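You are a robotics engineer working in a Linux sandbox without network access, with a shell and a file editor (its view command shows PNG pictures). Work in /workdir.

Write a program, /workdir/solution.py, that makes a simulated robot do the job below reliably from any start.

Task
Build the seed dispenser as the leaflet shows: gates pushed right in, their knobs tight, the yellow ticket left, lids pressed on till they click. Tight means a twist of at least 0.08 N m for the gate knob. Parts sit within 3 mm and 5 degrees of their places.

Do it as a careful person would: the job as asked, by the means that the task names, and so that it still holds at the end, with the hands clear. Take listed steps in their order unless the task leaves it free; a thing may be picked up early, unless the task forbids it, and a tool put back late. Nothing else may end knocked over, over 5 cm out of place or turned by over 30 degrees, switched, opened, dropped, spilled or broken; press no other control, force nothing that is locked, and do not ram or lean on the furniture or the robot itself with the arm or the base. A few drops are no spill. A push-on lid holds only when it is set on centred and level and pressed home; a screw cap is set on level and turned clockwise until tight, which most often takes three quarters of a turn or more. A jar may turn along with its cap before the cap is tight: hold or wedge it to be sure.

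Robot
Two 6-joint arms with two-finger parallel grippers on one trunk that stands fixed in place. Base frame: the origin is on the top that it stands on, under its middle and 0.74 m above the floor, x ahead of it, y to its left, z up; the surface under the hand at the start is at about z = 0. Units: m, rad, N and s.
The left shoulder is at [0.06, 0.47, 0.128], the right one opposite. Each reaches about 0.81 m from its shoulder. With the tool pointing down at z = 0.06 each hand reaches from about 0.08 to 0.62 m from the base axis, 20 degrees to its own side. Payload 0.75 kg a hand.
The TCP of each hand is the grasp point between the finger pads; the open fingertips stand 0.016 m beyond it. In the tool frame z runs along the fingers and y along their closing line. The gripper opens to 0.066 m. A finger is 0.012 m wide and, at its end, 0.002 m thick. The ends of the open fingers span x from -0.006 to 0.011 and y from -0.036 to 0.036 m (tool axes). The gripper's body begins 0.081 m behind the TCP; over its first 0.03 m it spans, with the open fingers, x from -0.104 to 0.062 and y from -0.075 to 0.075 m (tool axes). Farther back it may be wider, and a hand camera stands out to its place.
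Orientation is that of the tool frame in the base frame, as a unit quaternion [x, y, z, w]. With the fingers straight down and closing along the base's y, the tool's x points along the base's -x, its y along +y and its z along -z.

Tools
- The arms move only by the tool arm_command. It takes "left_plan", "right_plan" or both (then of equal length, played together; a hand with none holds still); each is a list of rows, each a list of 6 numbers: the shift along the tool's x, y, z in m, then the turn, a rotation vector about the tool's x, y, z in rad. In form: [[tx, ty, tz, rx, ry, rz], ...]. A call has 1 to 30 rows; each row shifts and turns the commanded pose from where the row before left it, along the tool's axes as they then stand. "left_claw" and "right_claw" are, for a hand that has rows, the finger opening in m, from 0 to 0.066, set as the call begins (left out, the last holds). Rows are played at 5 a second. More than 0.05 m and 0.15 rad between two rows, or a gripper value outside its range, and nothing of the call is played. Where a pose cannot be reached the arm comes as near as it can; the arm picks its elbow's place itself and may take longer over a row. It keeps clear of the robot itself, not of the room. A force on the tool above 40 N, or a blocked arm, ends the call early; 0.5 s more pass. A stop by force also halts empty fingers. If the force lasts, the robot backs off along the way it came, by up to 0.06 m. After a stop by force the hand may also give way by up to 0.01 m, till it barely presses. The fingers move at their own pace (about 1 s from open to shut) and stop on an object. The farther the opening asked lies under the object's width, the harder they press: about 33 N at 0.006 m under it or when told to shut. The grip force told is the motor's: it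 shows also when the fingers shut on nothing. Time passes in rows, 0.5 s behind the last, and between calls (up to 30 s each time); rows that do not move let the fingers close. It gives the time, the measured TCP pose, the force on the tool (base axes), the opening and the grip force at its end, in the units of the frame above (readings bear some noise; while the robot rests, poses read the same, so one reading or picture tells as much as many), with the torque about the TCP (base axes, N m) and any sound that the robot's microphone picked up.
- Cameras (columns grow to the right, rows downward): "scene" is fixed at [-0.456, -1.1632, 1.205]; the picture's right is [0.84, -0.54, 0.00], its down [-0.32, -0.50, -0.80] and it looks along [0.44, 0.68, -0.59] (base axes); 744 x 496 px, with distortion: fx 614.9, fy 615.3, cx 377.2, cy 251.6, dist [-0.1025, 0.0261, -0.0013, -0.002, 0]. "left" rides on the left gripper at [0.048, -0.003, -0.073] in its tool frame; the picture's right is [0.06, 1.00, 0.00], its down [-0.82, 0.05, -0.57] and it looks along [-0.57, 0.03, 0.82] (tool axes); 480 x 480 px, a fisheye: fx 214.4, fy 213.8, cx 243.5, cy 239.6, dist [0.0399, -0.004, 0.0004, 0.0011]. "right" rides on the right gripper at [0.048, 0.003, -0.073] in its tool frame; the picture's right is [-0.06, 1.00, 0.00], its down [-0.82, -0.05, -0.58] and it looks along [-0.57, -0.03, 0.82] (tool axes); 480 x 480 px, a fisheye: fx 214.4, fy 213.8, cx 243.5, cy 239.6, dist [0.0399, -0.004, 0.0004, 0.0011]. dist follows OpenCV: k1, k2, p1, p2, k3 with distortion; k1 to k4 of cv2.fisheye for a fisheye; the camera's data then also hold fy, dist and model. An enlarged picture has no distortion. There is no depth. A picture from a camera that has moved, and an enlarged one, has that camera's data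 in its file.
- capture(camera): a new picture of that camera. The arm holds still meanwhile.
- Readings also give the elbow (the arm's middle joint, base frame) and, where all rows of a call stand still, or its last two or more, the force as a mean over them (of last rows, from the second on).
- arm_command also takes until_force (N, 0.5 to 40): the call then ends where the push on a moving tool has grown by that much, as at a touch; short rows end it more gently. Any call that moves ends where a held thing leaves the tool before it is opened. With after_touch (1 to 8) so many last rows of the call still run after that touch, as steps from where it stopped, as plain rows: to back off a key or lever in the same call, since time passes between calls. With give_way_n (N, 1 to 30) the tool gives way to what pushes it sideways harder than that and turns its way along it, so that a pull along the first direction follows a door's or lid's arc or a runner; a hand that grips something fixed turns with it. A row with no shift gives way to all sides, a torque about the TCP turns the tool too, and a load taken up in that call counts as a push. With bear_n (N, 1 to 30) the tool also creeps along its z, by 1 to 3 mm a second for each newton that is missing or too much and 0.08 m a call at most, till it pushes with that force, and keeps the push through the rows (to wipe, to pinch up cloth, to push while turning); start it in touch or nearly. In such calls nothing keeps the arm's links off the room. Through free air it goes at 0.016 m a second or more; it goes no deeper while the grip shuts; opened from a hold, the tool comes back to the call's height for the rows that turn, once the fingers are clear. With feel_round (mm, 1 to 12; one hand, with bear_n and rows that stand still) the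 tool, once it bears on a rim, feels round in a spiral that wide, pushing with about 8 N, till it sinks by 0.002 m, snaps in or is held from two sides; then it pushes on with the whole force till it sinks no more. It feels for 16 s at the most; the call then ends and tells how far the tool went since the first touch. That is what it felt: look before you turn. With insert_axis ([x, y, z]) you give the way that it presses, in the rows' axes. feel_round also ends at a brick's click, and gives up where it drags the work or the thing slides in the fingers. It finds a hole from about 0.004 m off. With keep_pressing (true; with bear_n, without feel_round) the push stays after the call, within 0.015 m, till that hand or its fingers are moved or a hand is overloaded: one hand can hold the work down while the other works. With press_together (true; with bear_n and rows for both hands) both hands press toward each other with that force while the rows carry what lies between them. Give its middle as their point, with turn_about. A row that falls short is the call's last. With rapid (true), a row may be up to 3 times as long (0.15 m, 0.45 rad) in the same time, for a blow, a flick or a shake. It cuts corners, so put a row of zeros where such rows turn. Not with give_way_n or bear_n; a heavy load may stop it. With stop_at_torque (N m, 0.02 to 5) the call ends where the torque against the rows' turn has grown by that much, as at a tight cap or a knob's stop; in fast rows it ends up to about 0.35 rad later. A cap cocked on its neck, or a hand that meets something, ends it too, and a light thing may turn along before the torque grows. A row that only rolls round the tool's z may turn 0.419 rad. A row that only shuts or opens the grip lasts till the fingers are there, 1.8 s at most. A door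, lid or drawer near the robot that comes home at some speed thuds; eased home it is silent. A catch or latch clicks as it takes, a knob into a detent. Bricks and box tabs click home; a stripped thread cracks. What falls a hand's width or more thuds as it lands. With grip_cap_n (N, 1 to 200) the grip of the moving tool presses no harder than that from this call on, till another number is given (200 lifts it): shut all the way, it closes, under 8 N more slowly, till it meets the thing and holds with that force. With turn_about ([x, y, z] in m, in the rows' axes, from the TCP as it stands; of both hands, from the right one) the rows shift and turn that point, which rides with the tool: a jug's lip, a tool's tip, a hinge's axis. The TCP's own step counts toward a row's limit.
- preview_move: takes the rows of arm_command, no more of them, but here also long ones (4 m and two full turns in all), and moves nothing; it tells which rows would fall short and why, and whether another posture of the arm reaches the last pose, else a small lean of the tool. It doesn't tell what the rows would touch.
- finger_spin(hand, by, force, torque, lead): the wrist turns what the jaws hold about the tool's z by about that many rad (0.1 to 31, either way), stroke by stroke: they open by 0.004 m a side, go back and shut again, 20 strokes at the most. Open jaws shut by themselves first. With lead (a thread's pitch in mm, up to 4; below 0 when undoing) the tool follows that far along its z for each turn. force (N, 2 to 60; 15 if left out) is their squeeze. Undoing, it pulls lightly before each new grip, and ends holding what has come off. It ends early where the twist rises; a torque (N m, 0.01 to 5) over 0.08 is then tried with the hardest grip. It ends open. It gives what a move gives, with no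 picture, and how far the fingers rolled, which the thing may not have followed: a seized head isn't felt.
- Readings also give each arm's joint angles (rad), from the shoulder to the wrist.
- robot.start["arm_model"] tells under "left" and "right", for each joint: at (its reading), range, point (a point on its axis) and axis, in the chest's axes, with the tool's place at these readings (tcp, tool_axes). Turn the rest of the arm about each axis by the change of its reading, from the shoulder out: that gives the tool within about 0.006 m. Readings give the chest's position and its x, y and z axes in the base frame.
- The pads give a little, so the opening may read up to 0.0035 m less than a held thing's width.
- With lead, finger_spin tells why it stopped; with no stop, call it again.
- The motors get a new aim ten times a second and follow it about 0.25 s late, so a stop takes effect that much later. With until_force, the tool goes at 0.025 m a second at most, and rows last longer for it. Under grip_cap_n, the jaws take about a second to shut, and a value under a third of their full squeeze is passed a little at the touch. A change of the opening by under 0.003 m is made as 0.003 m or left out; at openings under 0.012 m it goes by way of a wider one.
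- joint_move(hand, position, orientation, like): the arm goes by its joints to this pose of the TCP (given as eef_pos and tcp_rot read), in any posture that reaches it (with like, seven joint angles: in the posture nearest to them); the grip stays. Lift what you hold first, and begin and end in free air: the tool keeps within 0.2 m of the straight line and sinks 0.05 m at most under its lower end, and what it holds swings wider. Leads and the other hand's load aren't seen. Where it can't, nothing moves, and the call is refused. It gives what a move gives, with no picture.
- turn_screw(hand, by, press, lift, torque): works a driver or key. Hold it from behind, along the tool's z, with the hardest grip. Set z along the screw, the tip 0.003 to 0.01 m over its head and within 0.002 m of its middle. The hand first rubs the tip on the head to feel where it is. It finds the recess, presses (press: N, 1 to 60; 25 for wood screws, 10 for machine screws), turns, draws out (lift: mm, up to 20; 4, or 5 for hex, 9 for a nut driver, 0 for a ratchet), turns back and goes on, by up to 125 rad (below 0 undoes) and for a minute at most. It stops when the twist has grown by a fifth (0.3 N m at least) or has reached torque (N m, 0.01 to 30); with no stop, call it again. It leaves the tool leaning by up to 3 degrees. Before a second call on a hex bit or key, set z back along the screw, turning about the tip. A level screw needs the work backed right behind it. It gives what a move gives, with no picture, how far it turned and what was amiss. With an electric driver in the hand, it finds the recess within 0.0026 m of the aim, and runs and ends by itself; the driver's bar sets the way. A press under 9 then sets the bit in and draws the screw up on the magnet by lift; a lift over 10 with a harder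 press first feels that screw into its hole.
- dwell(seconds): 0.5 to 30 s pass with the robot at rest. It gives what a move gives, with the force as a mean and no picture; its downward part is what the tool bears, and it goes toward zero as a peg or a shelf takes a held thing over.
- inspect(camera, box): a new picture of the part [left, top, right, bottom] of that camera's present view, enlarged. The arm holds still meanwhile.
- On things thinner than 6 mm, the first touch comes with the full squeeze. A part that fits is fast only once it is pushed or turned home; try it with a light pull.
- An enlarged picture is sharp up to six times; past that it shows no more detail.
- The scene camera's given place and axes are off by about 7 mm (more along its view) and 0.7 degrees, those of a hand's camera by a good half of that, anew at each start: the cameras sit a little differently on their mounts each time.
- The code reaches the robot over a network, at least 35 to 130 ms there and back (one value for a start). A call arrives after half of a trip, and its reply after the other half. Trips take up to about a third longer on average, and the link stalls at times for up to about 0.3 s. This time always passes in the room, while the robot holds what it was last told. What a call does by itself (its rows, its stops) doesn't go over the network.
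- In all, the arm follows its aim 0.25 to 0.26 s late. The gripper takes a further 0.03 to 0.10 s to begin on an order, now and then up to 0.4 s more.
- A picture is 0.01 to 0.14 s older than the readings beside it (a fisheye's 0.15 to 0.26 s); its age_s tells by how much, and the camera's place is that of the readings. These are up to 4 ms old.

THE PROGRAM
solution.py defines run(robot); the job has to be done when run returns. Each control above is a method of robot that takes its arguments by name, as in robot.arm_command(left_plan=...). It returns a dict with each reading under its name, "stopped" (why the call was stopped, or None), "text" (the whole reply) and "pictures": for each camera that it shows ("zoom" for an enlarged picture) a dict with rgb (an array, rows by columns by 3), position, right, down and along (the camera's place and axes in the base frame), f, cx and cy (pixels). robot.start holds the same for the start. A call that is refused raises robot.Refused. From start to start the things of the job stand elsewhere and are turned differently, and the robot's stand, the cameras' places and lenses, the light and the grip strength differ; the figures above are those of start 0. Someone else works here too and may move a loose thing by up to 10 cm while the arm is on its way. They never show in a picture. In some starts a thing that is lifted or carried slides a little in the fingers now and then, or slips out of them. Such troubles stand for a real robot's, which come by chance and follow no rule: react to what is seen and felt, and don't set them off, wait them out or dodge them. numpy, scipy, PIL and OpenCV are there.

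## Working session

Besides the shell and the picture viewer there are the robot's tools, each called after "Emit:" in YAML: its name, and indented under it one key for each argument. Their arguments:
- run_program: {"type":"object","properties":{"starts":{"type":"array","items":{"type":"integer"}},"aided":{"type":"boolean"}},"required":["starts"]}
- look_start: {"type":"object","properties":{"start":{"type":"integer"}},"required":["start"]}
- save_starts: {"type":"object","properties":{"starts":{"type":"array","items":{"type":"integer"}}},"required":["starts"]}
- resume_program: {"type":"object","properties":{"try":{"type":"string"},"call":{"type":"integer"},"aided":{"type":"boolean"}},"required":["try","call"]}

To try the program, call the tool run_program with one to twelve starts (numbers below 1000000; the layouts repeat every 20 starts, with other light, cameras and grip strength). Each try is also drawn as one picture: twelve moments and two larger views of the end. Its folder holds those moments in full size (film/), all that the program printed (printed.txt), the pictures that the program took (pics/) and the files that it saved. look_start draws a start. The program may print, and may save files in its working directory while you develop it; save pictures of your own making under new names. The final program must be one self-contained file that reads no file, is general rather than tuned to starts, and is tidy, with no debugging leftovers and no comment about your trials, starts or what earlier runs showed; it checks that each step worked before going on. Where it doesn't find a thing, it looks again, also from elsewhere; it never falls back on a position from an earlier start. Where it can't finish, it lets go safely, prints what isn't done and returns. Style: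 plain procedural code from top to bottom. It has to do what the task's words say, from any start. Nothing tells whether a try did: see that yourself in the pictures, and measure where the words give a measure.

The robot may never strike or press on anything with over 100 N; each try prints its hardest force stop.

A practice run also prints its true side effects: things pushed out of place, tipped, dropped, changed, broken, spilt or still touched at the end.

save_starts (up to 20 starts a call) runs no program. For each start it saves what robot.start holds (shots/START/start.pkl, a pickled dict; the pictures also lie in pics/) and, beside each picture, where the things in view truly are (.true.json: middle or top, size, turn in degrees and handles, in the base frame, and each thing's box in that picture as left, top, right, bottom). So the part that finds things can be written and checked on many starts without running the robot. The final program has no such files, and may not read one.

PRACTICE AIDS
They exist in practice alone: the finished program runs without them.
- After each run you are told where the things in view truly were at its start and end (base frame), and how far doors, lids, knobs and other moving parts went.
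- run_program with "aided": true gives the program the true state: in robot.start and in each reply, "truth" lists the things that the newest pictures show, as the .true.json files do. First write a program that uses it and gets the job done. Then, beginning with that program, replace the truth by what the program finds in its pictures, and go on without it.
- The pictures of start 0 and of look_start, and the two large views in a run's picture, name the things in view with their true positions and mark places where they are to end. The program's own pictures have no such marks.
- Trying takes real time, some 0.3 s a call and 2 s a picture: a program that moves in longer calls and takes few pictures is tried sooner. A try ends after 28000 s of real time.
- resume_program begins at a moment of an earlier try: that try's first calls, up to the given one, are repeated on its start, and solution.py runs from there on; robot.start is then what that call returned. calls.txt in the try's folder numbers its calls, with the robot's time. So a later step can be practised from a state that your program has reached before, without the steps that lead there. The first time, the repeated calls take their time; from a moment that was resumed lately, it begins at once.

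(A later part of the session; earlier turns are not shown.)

Emit:
run_program:
  starts: [0,1,2,3,4,5,6,7,8,9]
  aided: true

```text
start 0: the program ran to its end; ended at 2310 s after 1500 calls; force stops 0; side effects: none; picture: runs/037_start0/film.png
truly, at the start (base frame, m): dispenser foot middle [0.37, 0.15, 0.018], turned -90.0 degrees; bin bracket middle [0.219, 0.327, 0.024], turned -83.0 degrees; spill pan middle [0.371, 0.329, 0.009], turned 3.0 degrees; spill grid middle [0.535, 0.311, 0.007], turned -89.0 degrees; side panel middle [0.351, 0.528, 0.062], turned -90.0 degrees; spout housing middle [0.309, 0.002, 0.032], turned -99.0 degrees; slide gate middle [0.208, 0.193, 0.014], turned -90.0 degrees; seed hopper middle [0.413, -0.013, 0.058], turned -86.0 degrees; hopper pane middle [0.436, -0.228, 0.037], turned -75.0 degrees; chia price ticket middle [0.36, -0.249, 0.029], turned -75.0 degrees; side panel middle [0.351, 0.48, 0.062], turned -90.0 degrees; spout housing middle [0.301, -0.083, 0.032], turned -80.0 degrees; slide gate middle [0.213, 0.119, 0.014], turned -101.0 degrees; seed hopper middle [0.404, -0.105, 0.058], turned -93.0 degrees; hopper pane middle [0.475, -0.217, 0.037], turned -75.0 degrees; flax price ticket middle [0.399, -0.238, 0.029], turned -75.0 degrees
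truly, at the end (base frame, m): dispenser foot middle [0.37, 0.15, 0.018], turned -90.0 degrees; bin bracket middle [0.37, 0.15, 0.123], turned -90.0 degrees; spill pan middle [0.37, 0.15, 0.021], turned -90.0 degrees; spill grid middle [0.371, 0.149, 0.023], turned -90.0 degrees; side panel middle [0.37, 0.234, 0.068], turned -90.0 degrees; spout housing middle [0.366, 0.195, 0.125], turned -90.0 degrees; slide gate middle [0.344, 0.105, 0.147], turned -90.0 degrees; seed hopper middle [0.366, 0.105, 0.2], turned -91.0 degrees; hopper pane middle [0.436, -0.229, 0.037], turned -74.0 degrees; chia price ticket middle [0.329, 0.194, 0.257], turned -90.0 degrees; side panel middle [0.37, 0.066, 0.068], turned -90.0 degrees; spout housing middle [0.366, 0.105, 0.125], turned -90.0 degrees; slide gate middle [0.339, 0.195, 0.147], turned -90.0 degrees; seed hopper middle [0.366, 0.195, 0.2], turned -90.0 degrees; hopper pane middle [0.475, -0.218, 0.037], turned -74.0 degrees; flax price ticket middle [0.398, -0.24, 0.029], turned -74.0 degrees
[279] Trouble: forced drop of bracket.
[399] Trouble: forced drop of spout 1.
[502] Trouble: forced drop of gate 2.
[767] Trouble: forced drop of knob 2.
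[903] Trouble: the hopper is not where it was.
[935] Trouble: forced drop of hopper 2.
[952] Trouble: the hopper is not where it was.
[983] Trouble: forced drop of hopper 1.
[1077] Trouble: the hopper doesn't show in the hand.
solution.py:2509: UserWarning: Gimbal lock detected. Setting third angle to zero since it is not possible to uniquely determine all angles.
  if before: before(*a,**k)
[1084] Trouble: the hopper doesn't show in the hand.
[1090] Trouble: the hopper doesn't show in the hand.
[1096] Trouble: the hopper doesn't show in the hand.
[1281] Trouble: forced drop of lid 1.
[1308] Trouble: the fingers missed the lid.
[1334] Trouble: the fingers missed the lid.
[1359] Trouble: the fingers missed the lid.
[1385] Trouble: the fingers missed the lid.
[1411] Trouble: the fingers missed the lid.
[1438] Trouble: the fingers missed the lid.
[1465] Trouble: the fingers missed the lid.
[1492] Trouble: the fingers missed the lid.
[1500] Not done: the left lid.
[1500] 15 of 16 parts are mounted.
[1500] END mounted 15 real 3948 cpu 410

start 1: the program ran to its end; ended at 1431 s after 1176 calls; force stops 0; side effects: dsp gate0 is still touched; picture: runs/037_start1/film.png
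truly, at the start (base frame, m): dispenser foot middle [0.421, 0.105, 0.018], turned -88.0 degrees; bin bracket middle [0.247, 0.308, 0.024], turned -114.0 degrees; spill pan middle [0.415, 0.282, 0.009], turned 0.0 degrees; spill grid middle [0.6, 0.226, 0.007], turned -109.0 degrees; side panel middle [0.451, 0.434, 0.062], turned -67.0 degrees; spout housing middle [0.361, -0.05, 0.032], turned -80.0 degrees; slide gate middle [0.273, 0.138, 0.014], turned -105.0 degrees; seed hopper middle [0.489, -0.049, 0.058], turned -91.0 degrees; hopper pane middle [0.449, -0.253, 0.037], turned -86.0 degrees; chia price ticket middle [0.37, -0.258, 0.029], turned -86.0 degrees; side panel middle [0.469, 0.39, 0.062], turned -67.0 degrees; spout housing middle [0.367, -0.147, 0.032], turned -98.0 degrees; slide gate middle [0.268, 0.064, 0.014], turned -90.0 degrees; seed hopper middle [0.469, -0.141, 0.058], turned -96.0 degrees; hopper pane middle [0.489, -0.25, 0.037], turned -86.0 degrees; flax price ticket middle [0.41, -0.256, 0.029], turned -86.0 degrees
truly, at the end (base frame, m): dispenser foot middle [0.421, 0.104, 0.018], turned -88.0 degrees; bin bracket middle [0.422, 0.102, 0.123], turned -88.0 degrees; spill pan middle [0.422, 0.104, 0.021], turned 92.0 degrees; spill grid middle [0.422, 0.103, 0.023], turned -88.0 degrees; side panel middle [0.425, 0.019, 0.068], turned -88.0 degrees; spout housing middle [0.415, 0.147, 0.125], turned -88.0 degrees; slide gate middle [0.377, 0.053, 0.148], turned -86.0 degrees; seed hopper middle [0.489, -0.049, 0.058], turned -91.0 degrees; hopper pane middle [0.449, -0.253, 0.037], turned -86.0 degrees; chia price ticket middle [0.37, -0.258, 0.029], turned -86.0 degrees; side panel middle [0.418, 0.187, 0.068], turned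 -88.0 degrees; spout housing middle [0.419, 0.057, 0.127], turned -87.0 degrees; slide gate middle [0.263, 0.06, 0.014], turned -85.0 degrees; seed hopper middle [0.469, -0.141, 0.058], turned -96.0 degrees; hopper pane middle [0.489, -0.25, 0.037], turned -86.0 degrees; flax price ticket middle [0.41, -0.256, 0.029], turned -86.0 degrees
[309] Trouble: forced drop of spout 2.
[386] Trouble: the left arm can't reach where it has to.
[413] Trouble: the right arm was stopped: stopped in row 7 (right hand): the held thing left the tool; the commanded pose is now the measured one.
solution.py:2509: UserWarning: Gimbal lock detected. Setting third angle to zero since it is not possible to uniquely determine all angles.
  if before: before(*a,**k)
[601] Trouble: the gate jams.
[706] Trouble: the gate jams.
[848] Trouble: the left arm can't reach where it has to.
[884] Trouble: forced drop of gate 1.
[1002] Trouble: the gate jams.
[1125] Trouble: the gate jams.
[1130] Trouble: the left arm can't reach where it has to.
[1135] Trouble: the left arm can't reach where it has to.
[1140] Trouble: the left arm can't reach where it has to.
[1140] Trouble: the left arm can't reach where it has to.
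[1145] Trouble: the left arm can't reach where it has to.
[1150] Trouble: the left arm can't reach where it has to.
[1155] Trouble: the left arm can't reach where it has to.
[1160] Trouble: the left arm can't reach where it has to.
[1164] Trouble: the left arm can't reach where it has to.
[1168] Trouble: the left arm can't reach where it has to.
[1172] Trouble: the left arm can't reach where it has to.
[1176] Trouble: the left arm can't reach where it has to.
[1176] Not done: the right gate.
[1176] Not done: the left gate.
[1176] Not done: the right knob.
[1176] Not done: the left knob.
[1176] Not done: the right hopper.
[1176] Not done: the left hopper.
[1176] Not done: the left ticket.
[1176] Not done: the right lid.
[1176] Not done: the left lid.
[1176] 7 of 16 parts are mounted.
[1176] END mounted 7 real 3076 cpu 243

start 2: the program ran to its end; ended at 2072 s after 1375 calls; force stops 0; side effects: none; picture: runs/037_start2/film.png
truly, at the start (base frame, m): dispenser foot middle [0.42, 0.1, 0.018], turned -90.0 degrees; bin bracket middle [0.217, 0.297, 0.024], turned -75.0 degrees; spill pan middle [0.413, 0.296, 0.009], turned -2.0 degrees; spill grid middle [0.569, 0.258, 0.007], turned -85.0 degrees; side panel middle [0.507, 0.441, 0.062], turned -95.0 degrees; spout housing middle [0.349, -0.063, 0.032], turned -82.0 degrees; slide gate middle [0.251, 0.133, 0.014], turned -74.0 degrees; seed hopper middle [0.453, -0.06, 0.058], turned -93.0 degrees; hopper pane middle [0.473, -0.278, 0.037], turned -77.0 degrees; chia price ticket middle [0.396, -0.296, 0.029], turned -77.0 degrees; side panel middle [0.503, 0.393, 0.062], turned -95.0 degrees; spout housing middle [0.352, -0.179, 0.032], turned -81.0 degrees; slide gate middle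 [0.264, 0.056, 0.014], turned -93.0 degrees; seed hopper middle [0.468, -0.144, 0.058], turned -80.0 degrees; flax price ticket middle [0.435, -0.287, 0.029], turned -77.0 degrees; gate knob middle [0.228, -0.232, 0.01], turned -113.0 degrees
truly, at the end (base frame, m): dispenser foot middle [0.42, 0.1, 0.018], turned -90.0 degrees; bin bracket middle [0.421, 0.1, 0.123], turned -90.0 degrees; spill pan middle [0.421, 0.099, 0.021], turned 90.0 degrees; spill grid middle [0.421, 0.099, 0.023], turned -90.0 degrees; side panel middle [0.42, 0.184, 0.068], turned -90.0 degrees; spout housing middle [0.416, 0.055, 0.125], turned -90.0 degrees; slide gate middle [0.393, 0.144, 0.147], turned -90.0 degrees; seed hopper middle [0.416, 0.144, 0.2], turned -90.0 degrees; hopper pane middle [0.475, -0.278, 0.037], turned -77.0 degrees; chia price ticket middle [0.377, 0.144, 0.257], turned -90.0 degrees; side panel middle [0.42, 0.016, 0.068], turned -90.0 degrees; spout housing middle [0.415, 0.144, 0.125], turned -90.0 degrees; slide gate middle [0.394, 0.055, 0.147], turned -90.0 degrees; seed hopper middle [0.416, 0.054, 0.2], turned -91.0 degrees; hopper pane middle [0.514, -0.269, 0.037], turned -77.0 degrees; flax price ticket middle [0.436, -0.286, 0.029], turned -77.0 degrees
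[322] Trouble: forced drop of spout 1.
[399] Trouble: forced drop of spout 2.
[610] Trouble: forced drop of knob 1.
solution.py:2509: UserWarning: Gimbal lock detected. Setting third angle to zero since it is not possible to uniquely determine all angles.
  if before: before(*a,**k)
[1019] Trouble: forced drop of hopper 2.
[1058] Trouble: the hopper doesn't show in the hand.
[1213] Trouble: forced drop of lid 1.
[1375] 16 of 16 parts are mounted.
[1375] END mounted 16 real 3692 cpu 381

start 3: the program ran to its end; ended at 1627 s after 1134 calls; force stops 0; side effects: none; picture: runs/037_start3/film.png
truly, at the start (base frame, m): dispenser foot middle [0.423, 0.11, 0.018], turned -85.0 degrees; bin bracket middle [0.218, 0.288, 0.024], turned -95.0 degrees; spill pan middle [0.416, 0.289, 0.009], turned -4.0 degrees; spill grid middle [0.634, 0.26, 0.007], turned -87.0 degrees; side panel middle [0.46, 0.427, 0.062], turned -90.0 degrees; spout housing middle [0.387, -0.058, 0.032], turned -110.0 degrees; slide gate middle [0.272, 0.151, 0.014], turned -89.0 degrees; seed hopper middle [0.521, -0.053, 0.058], turned -107.0 degrees; hopper pane middle [0.487, -0.246, 0.037], turned -92.0 degrees; chia price ticket middle [0.408, -0.243, 0.029], turned -92.0 degrees; side panel middle [0.46, 0.379, 0.062], turned -90.0 degrees; spout housing middle [0.397, -0.154, 0.032], turned -101.0 degrees; slide gate middle [0.222, 0.083, 0.014], turned -99.0 degrees; seed hopper middle [0.508, -0.15, 0.058], turned -104.0 degrees; hopper pane middle [0.527, -0.248, 0.037], turned -92.0 degrees; flax price ticket middle [0.448, -0.245, 0.029], turned -92.0 degrees
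truly, at the end (base frame, m): dispenser foot middle [0.423, 0.11, 0.018], turned -85.0 degrees; bin bracket middle [0.422, 0.11, 0.123], turned -85.0 degrees; spill pan middle [0.423, 0.109, 0.021], turned 95.0 degrees; spill grid middle [0.424, 0.109, 0.023], turned -85.0 degrees; side panel middle [0.415, 0.193, 0.068], turned -85.0 degrees; spout housing middle [0.414, 0.154, 0.125], turned -85.0 degrees; slide gate middle [0.391, 0.152, 0.147], turned -85.0 degrees; seed hopper middle [0.414, 0.153, 0.2], turned -85.0 degrees; hopper pane middle [0.486, -0.246, 0.037], turned -92.0 degrees; chia price ticket middle [0.377, 0.15, 0.257], turned -85.0 degrees; side panel middle [0.43, 0.026, 0.068], turned -85.0 degrees; spout housing middle [0.422, 0.064, 0.125], turned -85.0 degrees; slide gate middle [0.4, 0.062, 0.147], turned -85.0 degrees; seed hopper middle [0.422, 0.064, 0.2], turned -85.0 degrees; hopper pane middle [0.526, -0.247, 0.037], turned -92.0 degrees; flax price ticket middle [0.448, -0.245, 0.029], turned -92.0 degrees
[265] Trouble: forced drop of bracket.
[341] Trouble: forced drop of spout 2.
[1134] 16 of 16 parts are mounted.
[1134] END mounted 16 real 3008 cpu 193

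start 4: the program ran to its end; ended at 1776 s after 1248 calls; force stops 0; side effects: none; picture: runs/037_start4/film.png
truly, at the start (base frame, m): dispenser foot middle [0.421, 0.096, 0.018], turned -86.0 degrees; bin bracket middle [0.201, 0.285, 0.024], turned -73.0 degrees; spill pan middle [0.426, 0.278, 0.009], turned -3.0 degrees; spill grid middle [0.611, 0.258, 0.007], turned -102.0 degrees; side panel middle [0.441, 0.438, 0.062], turned -55.0 degrees; spout housing middle [0.372, -0.06, 0.032], turned -86.0 degrees; slide gate middle [0.244, 0.139, 0.014], turned -86.0 degrees; seed hopper middle [0.506, -0.075, 0.058], turned -87.0 degrees; hopper pane middle [0.471, -0.252, 0.037], turned -82.0 degrees; chia price ticket middle [0.393, -0.262, 0.029], turned -82.0 degrees; side panel middle [0.468, 0.399, 0.062], turned -55.0 degrees; spout housing middle [0.361, -0.158, 0.032], turned -87.0 degrees; slide gate middle [0.217, 0.069, 0.014], turned -103.0 degrees; seed hopper middle [0.488, -0.163, 0.058], turned -86.0 degrees; hopper pane middle [0.511, -0.246, 0.037], turned -82.0 degrees; flax price ticket middle [0.433, -0.257, 0.029], turned -82.0 degrees
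truly, at the end (base frame, m): dispenser foot middle [0.421, 0.096, 0.018], turned -86.0 degrees; bin bracket middle [0.421, 0.096, 0.123], turned -86.0 degrees; spill pan middle [0.422, 0.096, 0.021], turned 94.0 degrees; spill grid middle [0.423, 0.096, 0.023], turned -86.0 degrees; side panel middle [0.427, 0.012, 0.068], turned -86.0 degrees; spout housing middle [0.419, 0.051, 0.125], turned -85.0 degrees; slide gate middle [0.397, 0.049, 0.147], turned -85.0 degrees; seed hopper middle [0.412, 0.141, 0.2], turned -85.0 degrees; hopper pane middle [0.471, -0.252, 0.037], turned -83.0 degrees; chia price ticket middle [0.375, 0.138, 0.257], turned -86.0 degrees; side panel middle [0.415, 0.18, 0.068], turned -86.0 degrees; spout housing middle [0.412, 0.141, 0.125], turned -85.0 degrees; slide gate middle [0.39, 0.139, 0.147], turned -85.0 degrees; seed hopper middle [0.42, 0.051, 0.2], turned -85.0 degrees; hopper pane middle [0.511, -0.246, 0.037], turned -82.0 degrees; flax price ticket middle [0.431, -0.257, 0.029], turned -83.0 degrees
[170] Trouble: forced drop of pan.
[407] Trouble: forced drop of spout 1.
[506] Trouble: forced drop of gate 2.
[1248] 16 of 16 parts are mounted.
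[1248] END mounted 16 real 3209 cpu 210

start 5: the program ran to its end; ended at 1732 s after 1254 calls; force stops 0; side effects: none; picture: runs/037_start5/film.png
truly, at the start (base frame, m): dispenser foot middle [0.421, 0.096, 0.018], turned -93.0 degrees; bin bracket middle [0.251, 0.342, 0.024], turned -92.0 degrees; spill pan middle [0.408, 0.277, 0.009], turned -2.0 degrees; spill grid middle [0.586, 0.233, 0.007], turned -107.0 degrees; side panel middle [0.522, 0.418, 0.062], turned -94.0 degrees; spout housing middle [0.365, -0.07, 0.032], turned -73.0 degrees; slide gate middle [0.241, 0.158, 0.014], turned -69.0 degrees; seed hopper middle [0.49, -0.063, 0.058], turned -89.0 degrees; hopper pane middle [0.472, -0.247, 0.037], turned -95.0 degrees; chia price ticket middle [0.393, -0.239, 0.029], turned -95.0 degrees; side panel middle [0.518, 0.37, 0.062], turned -94.0 degrees; spout housing middle [0.382, -0.154, 0.032], turned -93.0 degrees; slide gate middle [0.281, 0.079, 0.014], turned -93.0 degrees; seed hopper middle [0.483, -0.158, 0.058], turned -88.0 degrees; hopper pane middle [0.511, -0.251, 0.037], turned -95.0 degrees; flax price ticket middle [0.433, -0.243, 0.029], turned -95.0 degrees
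truly, at the end (base frame, m): dispenser foot middle [0.421, 0.096, 0.018], turned -93.0 degrees; bin bracket middle [0.421, 0.096, 0.123], turned -93.0 degrees; spill pan middle [0.421, 0.095, 0.021], turned 87.0 degrees; spill grid middle [0.422, 0.095, 0.023], turned -93.0 degrees; side panel middle [0.417, 0.012, 0.068], turned -93.0 degrees; spout housing middle [0.419, 0.141, 0.125], turned -93.0 degrees; slide gate middle [0.397, 0.141, 0.147], turned -92.0 degrees; seed hopper middle [0.419, 0.14, 0.2], turned -93.0 degrees; hopper pane middle [0.47, -0.247, 0.037], turned -95.0 degrees; chia price ticket middle [0.38, 0.142, 0.257], turned -93.0 degrees; side panel middle [0.425, 0.18, 0.068], turned -93.0 degrees; spout housing middle [0.414, 0.051, 0.125], turned -93.0 degrees; slide gate middle [0.392, 0.053, 0.147], turned -94.0 degrees; seed hopper middle [0.415, 0.051, 0.2], turned -93.0 degrees; hopper pane middle [0.51, -0.25, 0.037], turned -95.0 degrees; flax price ticket middle [0.432, -0.243, 0.029], turned -95.0 degrees
[341] Trouble: forced drop of spout 2.
[612] Trouble: forced drop of knob 1.
[982] Trouble: the hopper is not where it was.
[1254] 16 of 16 parts are mounted.
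[1254] END mounted 16 real 3230 cpu 232

start 6: the program ran to its end; ended at 2204 s after 1511 calls; force stops 0; side effects: none; picture: runs/037_start6/film.png
truly, at the start (base frame, m): dispenser foot middle [0.408, 0.106, 0.018], turned -90.0 degrees; bin bracket middle [0.214, 0.308, 0.024], turned -79.0 degrees; spill pan middle [0.374, 0.296, 0.009], turned -2.0 degrees; spill grid middle [0.565, 0.258, 0.007], turned -87.0 degrees; side panel middle [0.427, 0.453, 0.062], turned -85.0 degrees; spout housing middle [0.364, -0.074, 0.032], turned -89.0 degrees; slide gate middle [0.261, 0.144, 0.014], turned -94.0 degrees; seed hopper middle [0.489, -0.064, 0.058], turned -81.0 degrees; hopper pane middle [0.478, -0.273, 0.037], turned -86.0 degrees; chia price ticket middle [0.4, -0.278, 0.029], turned -86.0 degrees; side panel middle [0.432, 0.405, 0.062], turned -85.0 degrees; spout housing middle [0.355, -0.173, 0.032], turned -75.0 degrees; slide gate middle [0.268, 0.07, 0.014], turned -85.0 degrees; seed hopper middle [0.462, -0.166, 0.058], turned -72.0 degrees; hopper pane middle [0.518, -0.271, 0.037], turned -86.0 degrees; flax price ticket middle [0.44, -0.276, 0.029], turned -86.0 degrees
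truly, at the end (base frame, m): dispenser foot middle [0.408, 0.106, 0.018], turned -90.0 degrees; bin bracket middle [0.409, 0.106, 0.123], turned -90.0 degrees; spill pan middle [0.409, 0.106, 0.021], turned 90.0 degrees; spill grid middle [0.408, 0.106, 0.023], turned -90.0 degrees; side panel middle [0.408, 0.022, 0.068], turned -90.0 degrees; spout housing middle [0.404, 0.151, 0.125], turned -90.0 degrees; slide gate middle [0.382, 0.061, 0.147], turned -90.0 degrees; seed hopper middle [0.404, 0.151, 0.2], turned -90.0 degrees; hopper pane middle [0.477, -0.273, 0.037], turned -86.0 degrees; chia price ticket middle [0.365, 0.151, 0.257], turned -90.0 degrees; side panel middle [0.409, 0.19, 0.068], turned -90.0 degrees; spout housing middle [0.404, 0.061, 0.125], turned -90.0 degrees; slide gate middle [0.382, 0.15, 0.147], turned -90.0 degrees; seed hopper middle [0.404, 0.06, 0.2], turned -90.0 degrees; hopper pane middle [0.517, -0.271, 0.037], turned -86.0 degrees; flax price ticket middle [0.438, -0.276, 0.029], turned -86.0 degrees
[247] Trouble: forced drop of grid.
[327] Trouble: forced drop of bracket.
[352] Trouble: the left arm was stopped: stopped in row 5 (left hand): the held thing left the tool; the commanded pose is now the measured one.
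[429] Trouble: forced drop of spout 1.
[463] Trouble: forced drop of spout 2.
solution.py:2509: UserWarning: Gimbal lock detected. Setting third angle to zero since it is not possible to uniquely determine all angles.
  if before: before(*a,**k)
[1077] Trouble: the hopper is not where it was.
[1122] Trouble: the left arm was stopped: stopped in row 7 (left hand): the held thing left the tool; the commanded pose is now the measured one.
[1272] Trouble: the ticket is not in its place.
[1338] Trouble: forced drop of lid 2.
[1412] Trouble: forced drop of lid 1.
[1511] 16 of 16 parts are mounted.
[1511] END mounted 16 real 3844 cpu 354

start 7: the program ran to its end; ended at 1855 s after 1243 calls; force stops 0; side effects: dsp hopper0 is still touched; picture: runs/037_start7/film.png
truly, at the start (base frame, m): dispenser foot middle [0.416, 0.114, 0.018], turned -93.0 degrees; bin bracket middle [0.248, 0.326, 0.024], turned -82.0 degrees; spill pan middle [0.415, 0.282, 0.009], turned 0.0 degrees; spill grid middle [0.611, 0.245, 0.007], turned -84.0 degrees; side panel middle [0.496, 0.422, 0.062], turned -93.0 degrees; spout housing middle [0.374, -0.059, 0.032], turned -113.0 degrees; slide gate middle [0.233, 0.16, 0.014], turned -95.0 degrees; seed hopper middle [0.502, -0.045, 0.058], turned -83.0 degrees; hopper pane middle [0.514, -0.279, 0.037], turned -82.0 degrees; chia price ticket middle [0.436, -0.29, 0.029], turned -82.0 degrees; side panel middle [0.493, 0.374, 0.062], turned -93.0 degrees; spout housing middle [0.358, -0.176, 0.032], turned -94.0 degrees; slide gate middle [0.227, 0.085, 0.014], turned -79.0 degrees; seed hopper middle [0.499, -0.143, 0.058], turned -108.0 degrees; hopper pane middle [0.554, -0.273, 0.037], turned -82.0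 degrees; flax price ticket middle [0.476, -0.285, 0.029], turned -82.0 degrees
truly, at the end (base frame, m): dispenser foot middle [0.416, 0.114, 0.018], turned -93.0 degrees; bin bracket middle [0.416, 0.114, 0.123], turned -93.0 degrees; spill pan middle [0.416, 0.113, 0.021], turned 87.0 degrees; spill grid middle [0.417, 0.113, 0.023], turned -93.0 degrees; side panel middle [0.412, 0.03, 0.068], turned -93.0 degrees; spout housing middle [0.41, 0.069, 0.125], turned -93.0 degrees; slide gate middle [0.388, 0.07, 0.147], turned -93.0 degrees; seed hopper middle [0.136, 0.018, 0.058], turned 7.0 degrees; hopper pane middle [0.517, -0.281, 0.037], turned -82.0 degrees; chia price ticket middle [0.436, -0.293, 0.029], turned -81.0 degrees; side panel middle [0.42, 0.198, 0.068], turned -93.0 degrees; spout housing middle [0.413, 0.159, 0.125], turned -93.0 degrees; slide gate middle [0.389, 0.16, 0.147], turned -93.0 degrees; seed hopper middle [0.41, 0.068, 0.2], turned -93.0 degrees; hopper pane middle [0.553, -0.275, 0.037], turned -82.0 degrees; flax price ticket middle [0.476, -0.287, 0.029], turned -81.0 degrees
[279] Trouble: forced drop of bracket.
[356] Trouble: forced drop of spout 2.
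[378] Trouble: the spout is not where it was.
[408] Trouble: forced drop of spout 1.
[852] Trouble: forced drop of knob 2.
solution.py:2509: UserWarning: Gimbal lock detected. Setting third angle to zero since it is not possible to uniquely determine all angles.
  if before: before(*a,**k)
[1035] Trouble: the hopper is not where it was.
[1124] Trouble: the right arm can't reach where it has to.
[1150] Trouble: the hopper doesn't show in the hand.
[1157] Trouble: the hopper doesn't show in the hand.
[1163] Trouble: the hopper doesn't show in the hand.
[1169] Trouble: the hopper doesn't show in the hand.
[1175] Trouble: the hopper doesn't show in the hand.
[1181] Trouble: the hopper doesn't show in the hand.
[1187] Trouble: the hopper doesn't show in the hand.
[1193] Trouble: the hopper doesn't show in the hand.
[1195] Trouble: the hopper doesn't show in the hand.
[1201] Trouble: the hopper doesn't show in the hand.
[1207] Trouble: the hopper doesn't show in the hand.
[1213] Trouble: the hopper doesn't show in the hand.
[1219] Trouble: the hopper doesn't show in the hand.
[1225] Trouble: the hopper doesn't show in the hand.
[1231] Trouble: the hopper doesn't show in the hand.
[1237] Trouble: the hopper doesn't show in the hand.
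[1243] Trouble: the hopper doesn't show in the hand.
[1243] Not done: the left hopper.
[1243] Not done: the left ticket.
[1243] Not done: the right lid.
[1243] Not done: the left lid.
[1243] 12 of 16 parts are mounted.
[1243] END mounted 12 real 3299 cpu 333

start 8: the program ran to its end; ended at 2288 s after 1164 calls; force stops 0; side effects: none; picture: runs/037_start8/film.png
truly, at the start (base frame, m): dispenser foot middle [0.422, 0.113, 0.018], turned -89.0 degrees; bin bracket middle [0.238, 0.296, 0.024], turned -71.0 degrees; spill pan middle [0.426, 0.298, 0.009], turned -2.0 degrees; spill grid middle [0.601, 0.259, 0.007], turned -107.0 degrees; side panel middle [0.424, 0.463, 0.062], turned -91.0 degrees; spout housing middle [0.366, -0.041, 0.032], turned -86.0 degrees; slide gate middle [0.235, 0.147, 0.014], turned -90.0 degrees; seed hopper middle [0.463, -0.062, 0.058], turned -90.0 degrees; hopper pane middle [0.479, -0.27, 0.037], turned -73.0 degrees; chia price ticket middle [0.404, -0.292, 0.029], turned -73.0 degrees; side panel middle [0.423, 0.415, 0.062], turned -91.0 degrees; spout housing middle [0.369, -0.129, 0.032], turned -84.0 degrees; slide gate middle [0.249, 0.069, 0.014], turned -93.0 degrees; seed hopper middle [0.47, -0.142, 0.058], turned -83.0 degrees; hopper pane middle [0.518, -0.258, 0.037], turned -73.0 degrees; flax price ticket middle [0.442, -0.281, 0.029], turned -73.0 degrees
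truly, at the end (base frame, m): dispenser foot middle [0.422, 0.113, 0.018], turned -89.0 degrees; bin bracket middle [0.422, 0.112, 0.123], turned -89.0 degrees; spill pan middle [0.422, 0.112, 0.021], turned 91.0 degrees; spill grid middle [0.421, 0.112, 0.023], turned -89.0 degrees; side panel middle [0.423, 0.029, 0.068], turned -89.0 degrees; spout housing middle [0.417, 0.157, 0.125], turned -88.0 degrees; slide gate middle [0.395, 0.156, 0.147], turned -88.0 degrees; seed hopper middle [0.466, -0.062, 0.058], turned -91.0 degrees; hopper pane middle [0.479, -0.27, 0.037], turned -73.0 degrees; chia price ticket middle [0.404, -0.292, 0.029], turned -73.0 degrees; side panel middle [0.421, 0.197, 0.068], turned -89.0 degrees; spout housing middle [0.418, 0.067, 0.125], turned -89.0 degrees; slide gate middle [0.396, 0.067, 0.147], turned -89.0 degrees; seed hopper middle [0.47, -0.142, 0.058], turned -83.0 degrees; hopper pane middle [0.518, -0.258, 0.037], turned -73.0 degrees; flax price ticket middle [0.442, -0.281, 0.029], turned -73.0 degrees
[301] Trouble: forced drop of bracket.
[377] Trouble: forced drop of spout 2.
[408] Trouble: forced drop of spout 1.
[848] Trouble: forced drop of knob 1.
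solution.py:2511: UserWarning: Gimbal lock detected. Setting third angle to zero since it is not possible to uniquely determine all angles.
  if after: after(r,*a,**k)
[879] Trouble: the knob is not where it was.
[915] Trouble: no hand can take the knob.
[931] Trouble: no hand can take the knob.
[1067] Trouble: the knob is not where it was.
[1090] Trouble: the knob is not where it was.
[1109] Trouble: the knob is not where it was.
[1133] Trouble: the knob is not where it was.
[1163] Trouble: the knob is not where it was.
[1164] Not done: the left knob.
[1164] Not done: the right hopper.
[1164] Not done: the left hopper.
[1164] Not done: the left ticket.
[1164] Not done: the right lid.
[1164] Not done: the left lid.
[1164] 10 of 16 parts are mounted.
[1164] END mounted 10 real 3744 cpu 628

start 9: the program ran to its end; ended at 1523 s after 1339 calls; force stops 0; side effects: none; picture: runs/037_start9/film.png
truly, at the start (base frame, m): dispenser foot middle [0.413, 0.157, 0.018], turned -92.0 degrees; bin bracket middle [0.259, 0.369, 0.024], turned -82.0 degrees; spill pan middle [0.412, 0.335, 0.009], turned -3.0 degrees; spill grid middle [0.623, 0.306, 0.007], turned -73.0 degrees; side panel middle [0.433, 0.514, 0.062], turned -92.0 degrees; spout housing middle [0.36, -0.014, 0.032], turned -90.0 degrees; slide gate middle [0.24, 0.193, 0.014], turned -91.0 degrees; seed hopper middle [0.483, -0.022, 0.058], turned -91.0 degrees; hopper pane middle [0.462, -0.212, 0.037], turned -66.0 degrees; chia price ticket middle [0.39, -0.245, 0.029], turned -66.0 degrees; side panel middle [0.431, 0.466, 0.062], turned -92.0 degrees; spout housing middle [0.354, -0.095, 0.032], turned -99.0 degrees; slide gate middle [0.24, 0.104, 0.014], turned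 -94.0 degrees; seed hopper middle [0.464, -0.097, 0.058], turned -90.0 degrees; hopper pane middle [0.498, -0.196, 0.037], turned -66.0 degrees; flax price ticket middle [0.426, -0.228, 0.029], turned -66.0 degrees
truly, at the end (base frame, m): dispenser foot middle [0.413, 0.157, 0.018], turned -92.0 degrees; bin bracket middle [0.414, 0.157, 0.123], turned -92.0 degrees; spill pan middle [0.414, 0.156, 0.021], turned 88.0 degrees; spill grid middle [0.414, 0.156, 0.023], turned -92.0 degrees; side panel middle [0.416, 0.241, 0.068], turned -92.0 degrees; spout housing middle [0.41, 0.202, 0.125], turned -92.0 degrees; slide gate middle [0.279, 0.15, 0.014], turned -92.0 degrees; seed hopper middle [0.487, -0.021, 0.058], turned -98.0 degrees; hopper pane middle [0.462, -0.212, 0.037], turned -66.0 degrees; chia price ticket middle [0.39, -0.245, 0.029], turned -66.0 degrees; side panel middle [0.411, 0.073, 0.068], turned -92.0 degrees; spout housing middle [0.412, 0.106, 0.125], turned -2.0 degrees; slide gate middle [0.32, -0.037, 0.014], turned -153.0 degrees; seed hopper middle [0.469, -0.098, 0.058], turned -91.0 degrees; hopper pane middle [0.498, -0.196, 0.037], turned -66.0 degrees; flax price ticket middle [0.426, -0.228, 0.029], turned -66.0 degrees
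[178] Trouble: forced drop of pan.
[251] Trouble: the left arm was stopped: stopped in row 6 (left hand): the held thing left the tool; the commanded pose is now the measured one.
[372] Trouble: forced drop of spout 2.
[403] Trouble: forced drop of spout 1.
[581] Trouble: forced drop of gate 1.
[683] Trouble: the gate jams.
[772] Trouble: the gate won't go in.
[862] Trouble: the gate won't go in.
[949] Trouble: the gate won't go in.
[1036] Trouble: the gate won't go in.
[1123] Trouble: the gate won't go in.
[1238] Trouble: the gate jams.
[1327] Trouble: the gate won't go in.
[1339] Not done: the right gate.
[1339] Not done: the left gate.
[1339] Not done: the right knob.
[1339] Not done: the left knob.
[1339] Not done: the right hopper.
[1339] Not done: the left hopper.
[1339] Not done: the left ticket.
[1339] Not done: the right lid.
[1339] Not done: the left lid.
[1339] 7 of 16 parts are mounted.
[1339] END mounted 7 real 2963 cpu 291
```

```bash
cd /workdir; ls; wc -l src/*.py; ls dev | head -80; ls -d tries/* 2>/dev/null | tail -15; df -h . | tail -1
```

```text
__pycache__
dev
log.txt
pics
runs
shots
solution.py
src
start0
   197 src/a_geom.py
   102 src/b_parts.py
    87 src/c_kin.py
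   219 src/d_edge.py
   168 src/e_belief.py
   287 src/f_move.py
   212 src/g_look.py
   146 src/h_find.py
   146 src/h_stray.py
   270 src/i_plan.py
   205 src/j_take.py
   285 src/k_fit.py
    99 src/m_main.py
  2423 total
base.py
build.sh
cal1.pkl
cal2.pkl
drop.py
edge.py
exp1.py
exp2.py
exp3.py
exp4.py
exp5.py
fall_test.py
geom.py
go.sh
gridv.py
kin.py
lg.sh
main.py
mock.py
models0.py
mont.py
ov.sh
par.json
pfit.py
ph.py
plan_test.py
rec.sh
src_030
src_032
src_033
src_034
src_035
src_036
stats.py
sub.py
t1.py
t10.py
t2.py
t3.py
t4.py
t5.py
t6.py
t7.py
t8.py
t9.py
tools.py
u1.py
u2.py
u3.py
u4.py
u5.py
u6.py
unused.py
v1.py
v2.py
w1.py
x1.py
z_dev.py
/dev/vda        252G   37G   45G  45% /
```

```bash
cd /workdir; cat src/j_take.py src/m_main.py
```

```text
# ---------------------------------------------------------------- taking and leaving parts

JUST_TAKEN = spread((1.5, 0.3, 1.5), (1, 2, 1))
SLIDING = spread((1, 0.1, 1), (0.3, 1.2, 0.3))
NUDGED = spread((0.7, 0.7, 0.01), (0.01, 0.01, 0.4))


def standing_on(name):
    """The thing on the table that carries a part, or the part itself."""
    return name if state.parent[name] in (None,) + HANDS else standing_on(state.parent[name])


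def look_at_loose(hand, name):
    """Learns the exact place of a part that is to be taken."""
    base = standing_on(name)
    if state.parent[base] is None:
        loosen(base, in_own_axes(where(base), NUDGED, (0, 0, 0)))
    view = photograph(hand, outline_of(with_contents(base)), 0.1)
    for thing in dict.fromkeys([base, name]):
        if not sense(view, with_contents(thing)) and state.parent[base] is None:
            raise Trouble("the %s is not where it was" % kind_of(thing), thing)
    return view


def check_facing(view, name):
    """Makes sure which way a part faces that looks much the same from several sides."""
    model, poses = MODELS[kind_of(name)], [where(name) @ pose(yaw=yaw) for yaw in (0, *LOOKALIKES.get(kind_of(name), ()))]
    fits = [fit_in(view, model, T, spread(1, 1), blockers_for(view, model, T, [name]), T) for T in poses]
    evidence = [found["count"] * (found["match"] - 0.25) for found in fits]
    if max(evidence) > evidence[0] + 12:
        believe(name, None, fits[np.argmax(evidence)]["pose"], spread(1.5, 1.5))


def fills_grip(hand, grip):
    return max(0.001, grip.width - 0.004) < opening_of(hand) < grip.width + 0.003


def check_held(hand, name):
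    if not fills_grip(hand, state.grip[hand]) or not sense_together([photograph(hand, outline_of([name]), 0.1)], name):
        raise Trouble("the %s doesn't show in the hand" % kind_of(name))


def close_on(hand, name, grip, turned):
    """Shuts the fingers on a part, which they draw to their middle and turn their way."""
    set_claw(hand, 0.0)
    if not fills_grip(hand, grip):
        grip.cost += 2
        raise Trouble("the fingers missed the " + kind_of(name), *([name] if state.parent[name] is None else []))
    off = untwist(PINCH @ inv(where(hand)) @ where(name) @ turned @ grip.tool @ inv(PINCH)) * [1, 0, 1, 0, 1, 0]
    state.value[name] = inv(PINCH) @ twist(off) @ PINCH @ inv(grip.tool)
    believe(name, hand, state.value[name], about_pinch(name, JUST_TAKEN))
    state.grip[hand] = grip


def grasp(hand, name, grip, turned):
    """Goes to a part, looking again on the way, and shuts the fingers on it."""
    def goal(distance):
        return backed(where(name) @ turned @ grip.tool, distance)

    travel(hand, goal(0.06), claw=grip.opening)
    look_at_loose(hand, name)
    glide(hand, goal(0.03), rest=2)
    look_at_loose(hand, name)
    nudge(hand, goal(0.024))
    nudge(hand, goal(0.019))
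    glide(hand, goal(0.003), 0.006)
    steer(hand, goal(0), within=1.2, tries=3)
    close_on(hand, name, grip, turned)


def take(hand, name, grip, turned):
    """Picks a loose part up and lifts it clear."""
    park(other_hand(hand))
    grasp(hand, name, grip, turned)
    glide(hand, raised(where(hand), 0.04), 0.008, rest=2)
    check_held(hand, name)


def withdraw(hand):
    set_claw(hand, state.grip[hand].opening)
    clear = backed(where(hand), 0.045)
    glide(hand, raised(where(hand), 0.045) if joints_to(hand, clear) is None else clear, 0.009, rest=2)


def put_down(hand, name, T):
    """Sets a held part down on the table."""
    travel(hand, raised(T, 0.03) @ inv(state.value[name]))
    loosen(name, about_pinch(name, SLIDING))
    check_held(hand, name)
    glide(hand, raised(T, 0.004) @ inv(state.value[name]), 0.006)
    for height in (0.001, -0.0015):
        nudge(hand, raised(T, height) @ inv(state.value[name]))
    relax(hand)
    if stands(T):
        believe(name, None, level(where(name)), spread((2, 2, 0.2), (0.1, 0.1, 2)))
    else:
        believe(name, None, where(name), in_own_axes(T, FALLEN, middle_of(MODELS[kind_of(name)])))
    withdraw(hand)
    check_facing(look_at_loose(hand, name), name)


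def any_hold(name):
    return [(0, hand, grip) for hand in HANDS for grip in all_grips(kind_of(name))]


def set_aside(name):
    step = plan_moves(name, any_hold(name), 0)
    if step.cost == np.inf:
        raise Trouble("there is no room to set the %s down" % kind_of(name))
    put_down(step.hand, name, step.pose)


def make_room(name, goals):
    """Moves a loose part away that keeps the hands from another. Tells whether there was one to move."""
    loose = [other for other in state.things if state.parent[other] is None and other != name and kind_of(other) in GRIPS]
    loose.sort(key=lambda other: np.linalg.norm((where(other) - where(name))[:2, 3]))
    for count in range(1, 5):
        wanted = plan_moves(name, goals, 1.5, loose[:count])
        if wanted.cost < np.inf:
            step = plan_moves(loose[count - 1], any_hold(loose[count - 1]), 9)
            if step.cost < np.inf:
                take(step.hand, step.name, step.grip, inv(where(step.name)) @ step.pose)
                state.keep_out = [(PATCH, pose(*where(name)[:2, 3]))]
                set_aside(step.name)
                state.keep_out = []
                return True
    return False


def bring(names, goals):
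    """Gets one of some like parts into one of the holds that will do. Tells which part it is."""
    for moves in range(12):
        held = [name for name in names if state.parent[name] in HANDS]
        step = min((plan_moves(name, goals, 1.5 + moves / 2) for name in held or names), key=lambda step: step.cost)
        if step.cost == np.inf:
            if held or not make_room(names[0], goals):
                break
        elif held:
            put_down(step.hand, step.name, step.pose)
        else:
            take(step.hand, step.name, step.grip, inv(where(step.name)) @ step.pose)
            if step.last:
                return step.name
    raise Trouble("no hand can take the " + kind_of(names[0]), *(name for name in names if state.parent[name] is None))


def hand_over(name, offers):
    """Passes a part to the other hand, which takes it by one of some grips."""
    giver = state.parent[name]
    meeting = best_meeting(name, giver, hold_on(name), offers)
    if meeting.cost == np.inf:
        raise Trouble("the hands can't meet")
    travel(giver, meeting.tool)
    loosen(name, about_pinch(name, SLIDING))
    check_held(giver, name)
    grasp(other_hand(giver), name, meeting.grip, meeting.turned)
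    withdraw(giver)
    check_held(other_hand(giver), name)


def take_back(name, seat):
    """Takes hold again of a part that doesn't sit right in its seat."""
    grip = grip_in_seat(name, seat)
    if grip is None:
        state.mounted[seat.kind, seat.side] = name
        state.doubts.append(name)
        raise Trouble("the fingers can't get at the " + seat.kind)
    grasp("left", name, grip, np.eye(4))


def draw_out(name, seat):
    """Takes a held part that is at its seat straight back out."""
    if is_near(name, seat):
        way = where(seat.holder)[:3, :3] @ seat.out * (seat.approach - offset_from(name, seat)[0])
        glide("left", pose(*way) @ where("left"), 0.006, rest=2)


def fetch(names, seat):
    """Gets one of some like parts into the left hand, held so that it can be mounted. Tells which it is."""
    kind = kind_of(names[0])
    mounting = mounting_grips(kind, seat, names)
    if not mounting:
        raise Trouble("the %s's seat is out of reach" % kind)
    for name in held_in("left") + held_in("right"):
        if name not in names:
            set_aside(name)
    for name in names:
        if state.parent[name] == seat.holder:
            take_back(name, seat)
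    for name in held_in("left"):
        if is_fast(name, seat):
            return name
        draw_out(name, seat)
        if can_mount(name, seat):
            return name
    if kind not in GIVING_GRIPS:
        return bring(names, [(cost, "left", grip) for cost, grip in mounting])
    for name in held_in("left"):
        hand_over(name, giving_grips(name, mounting))
    if not held_in("right"):
        bring(names, [(cost, "right", grip) for cost, grip in giving_grips(names[0], mounting)])
    hand_over(held_in("right")[0], mounting)
    return held_in("left")[0]


# ---------------------------------------------------------------- the job

def back_off(hand):
    """Draws an empty hand back from whatever it was at, and up over whatever may have fallen."""
    if opening_of(hand) < 0.06:
        set_claw(hand, max(opening_of(hand) + 0.012, state.grip[hand].opening if hand in state.grip else 0))
    for back, up in ((0.04, 0), (0, min(0.08, 0.16 - where(hand)[2, 3]))):
        T = raised(backed(where(hand), back), up)
        if back + up > 0 and joints_to(hand, T) is not None:
            glide(hand, T, 0.009)


def recover(seat=None):
    """Finds out what the hands still hold, and where the things are that have gone astray."""
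    for hand in HANDS:
        regain_aim(hand)
        relax(hand)
        send(hand, [state.aim[hand]], rest=3)
        for name in held_in(hand):
            if fills_grip(hand, state.grip[hand]):
                loosen(name, about_pinch(name, SLIDING))
            elif seat and is_near(name, seat):
                believe(name, seat.holder, seat.pose, spread(2, 2))
            else:
                believe(name, None, level(where(name)), ANYHOW)
                state.astray.add(name)
        if not held_in(hand) and not state.parked[hand]:
            back_off(hand)
    for name in held_in("left") if seat and state.astray else ():
        if is_fast(name, seat):
            believe(name, seat.holder, seat.pose, spread(2, 2))
            back_off("left")
        else:
            draw_out(name, seat)
    for name in sorted(state.astray):
        find_again(name)
        state.astray.remove(name)


def mount(seat):
    """One step of the leaflet."""
    if (seat.kind, seat.side) not in state.mounted:
        names = [name for name in state.things if kind_of(name) == seat.kind and name not in state.mounted.values()]
        if seat.kind == "ticket":
            names = [state.tickets[seat.side]]
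        install("left", fetch(names, seat), seat)


def persist(step, *seat):
    """Does a step, and tries it again after each trouble. Tells whether it got done."""
    state.clicked = False
    for attempt in range(9):
        try:
            if attempt:
                recover(*seat)
            step(*seat)
            return True
        except (Trouble, state.robot.Refused, np.linalg.LinAlgError) as trouble:
            print("Trouble: %s." % trouble.args[0])
            state.astray.update(trouble.args[1:] if isinstance(trouble, Trouble) else ())
    return False


def leave(seat=None):
    """Sets down what the hands still hold and takes them clear."""
    for name in held_in("left") + held_in("right"):
        if seat and is_fast(name, seat):
            believe(name, seat.holder, seat.pose, spread(2, 2))
            withdraw("left")
        else:
            if seat:
                draw_out(name, seat)
            set_aside(name)
    for hand in HANDS:
        park(hand)


def run(robot):
    start_beliefs(robot)
    seat = None
    if persist(survey):
        for kind, side in LEAFLET:
            seat = seat_for(kind, side)
            if not persist(mount, seat):
                break
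            if kind == "knob":
                persist(push_gate, seat_for("gate", side))
    for side in SIDES:
        if ("lid", side) in state.mounted and not persist(push_gate, seat_for("gate", side)):
            state.doubts.append(state.mounted["gate", side])
    state.astray.clear()
    persist(leave, seat)
    for kind, side in LEAFLET:
        part = {1: "left ", -1: "right ", 0: ""}[side] + kind
        if (kind, side) not in state.mounted:
            print("Not done: the %s." % part)
        elif state.mounted[kind, side] in state.doubts:
            print("The %s may not sit right." % part)
    print("%d of %d parts are mounted." % (len(state.mounted) - 1, len(LEAFLET)))
```

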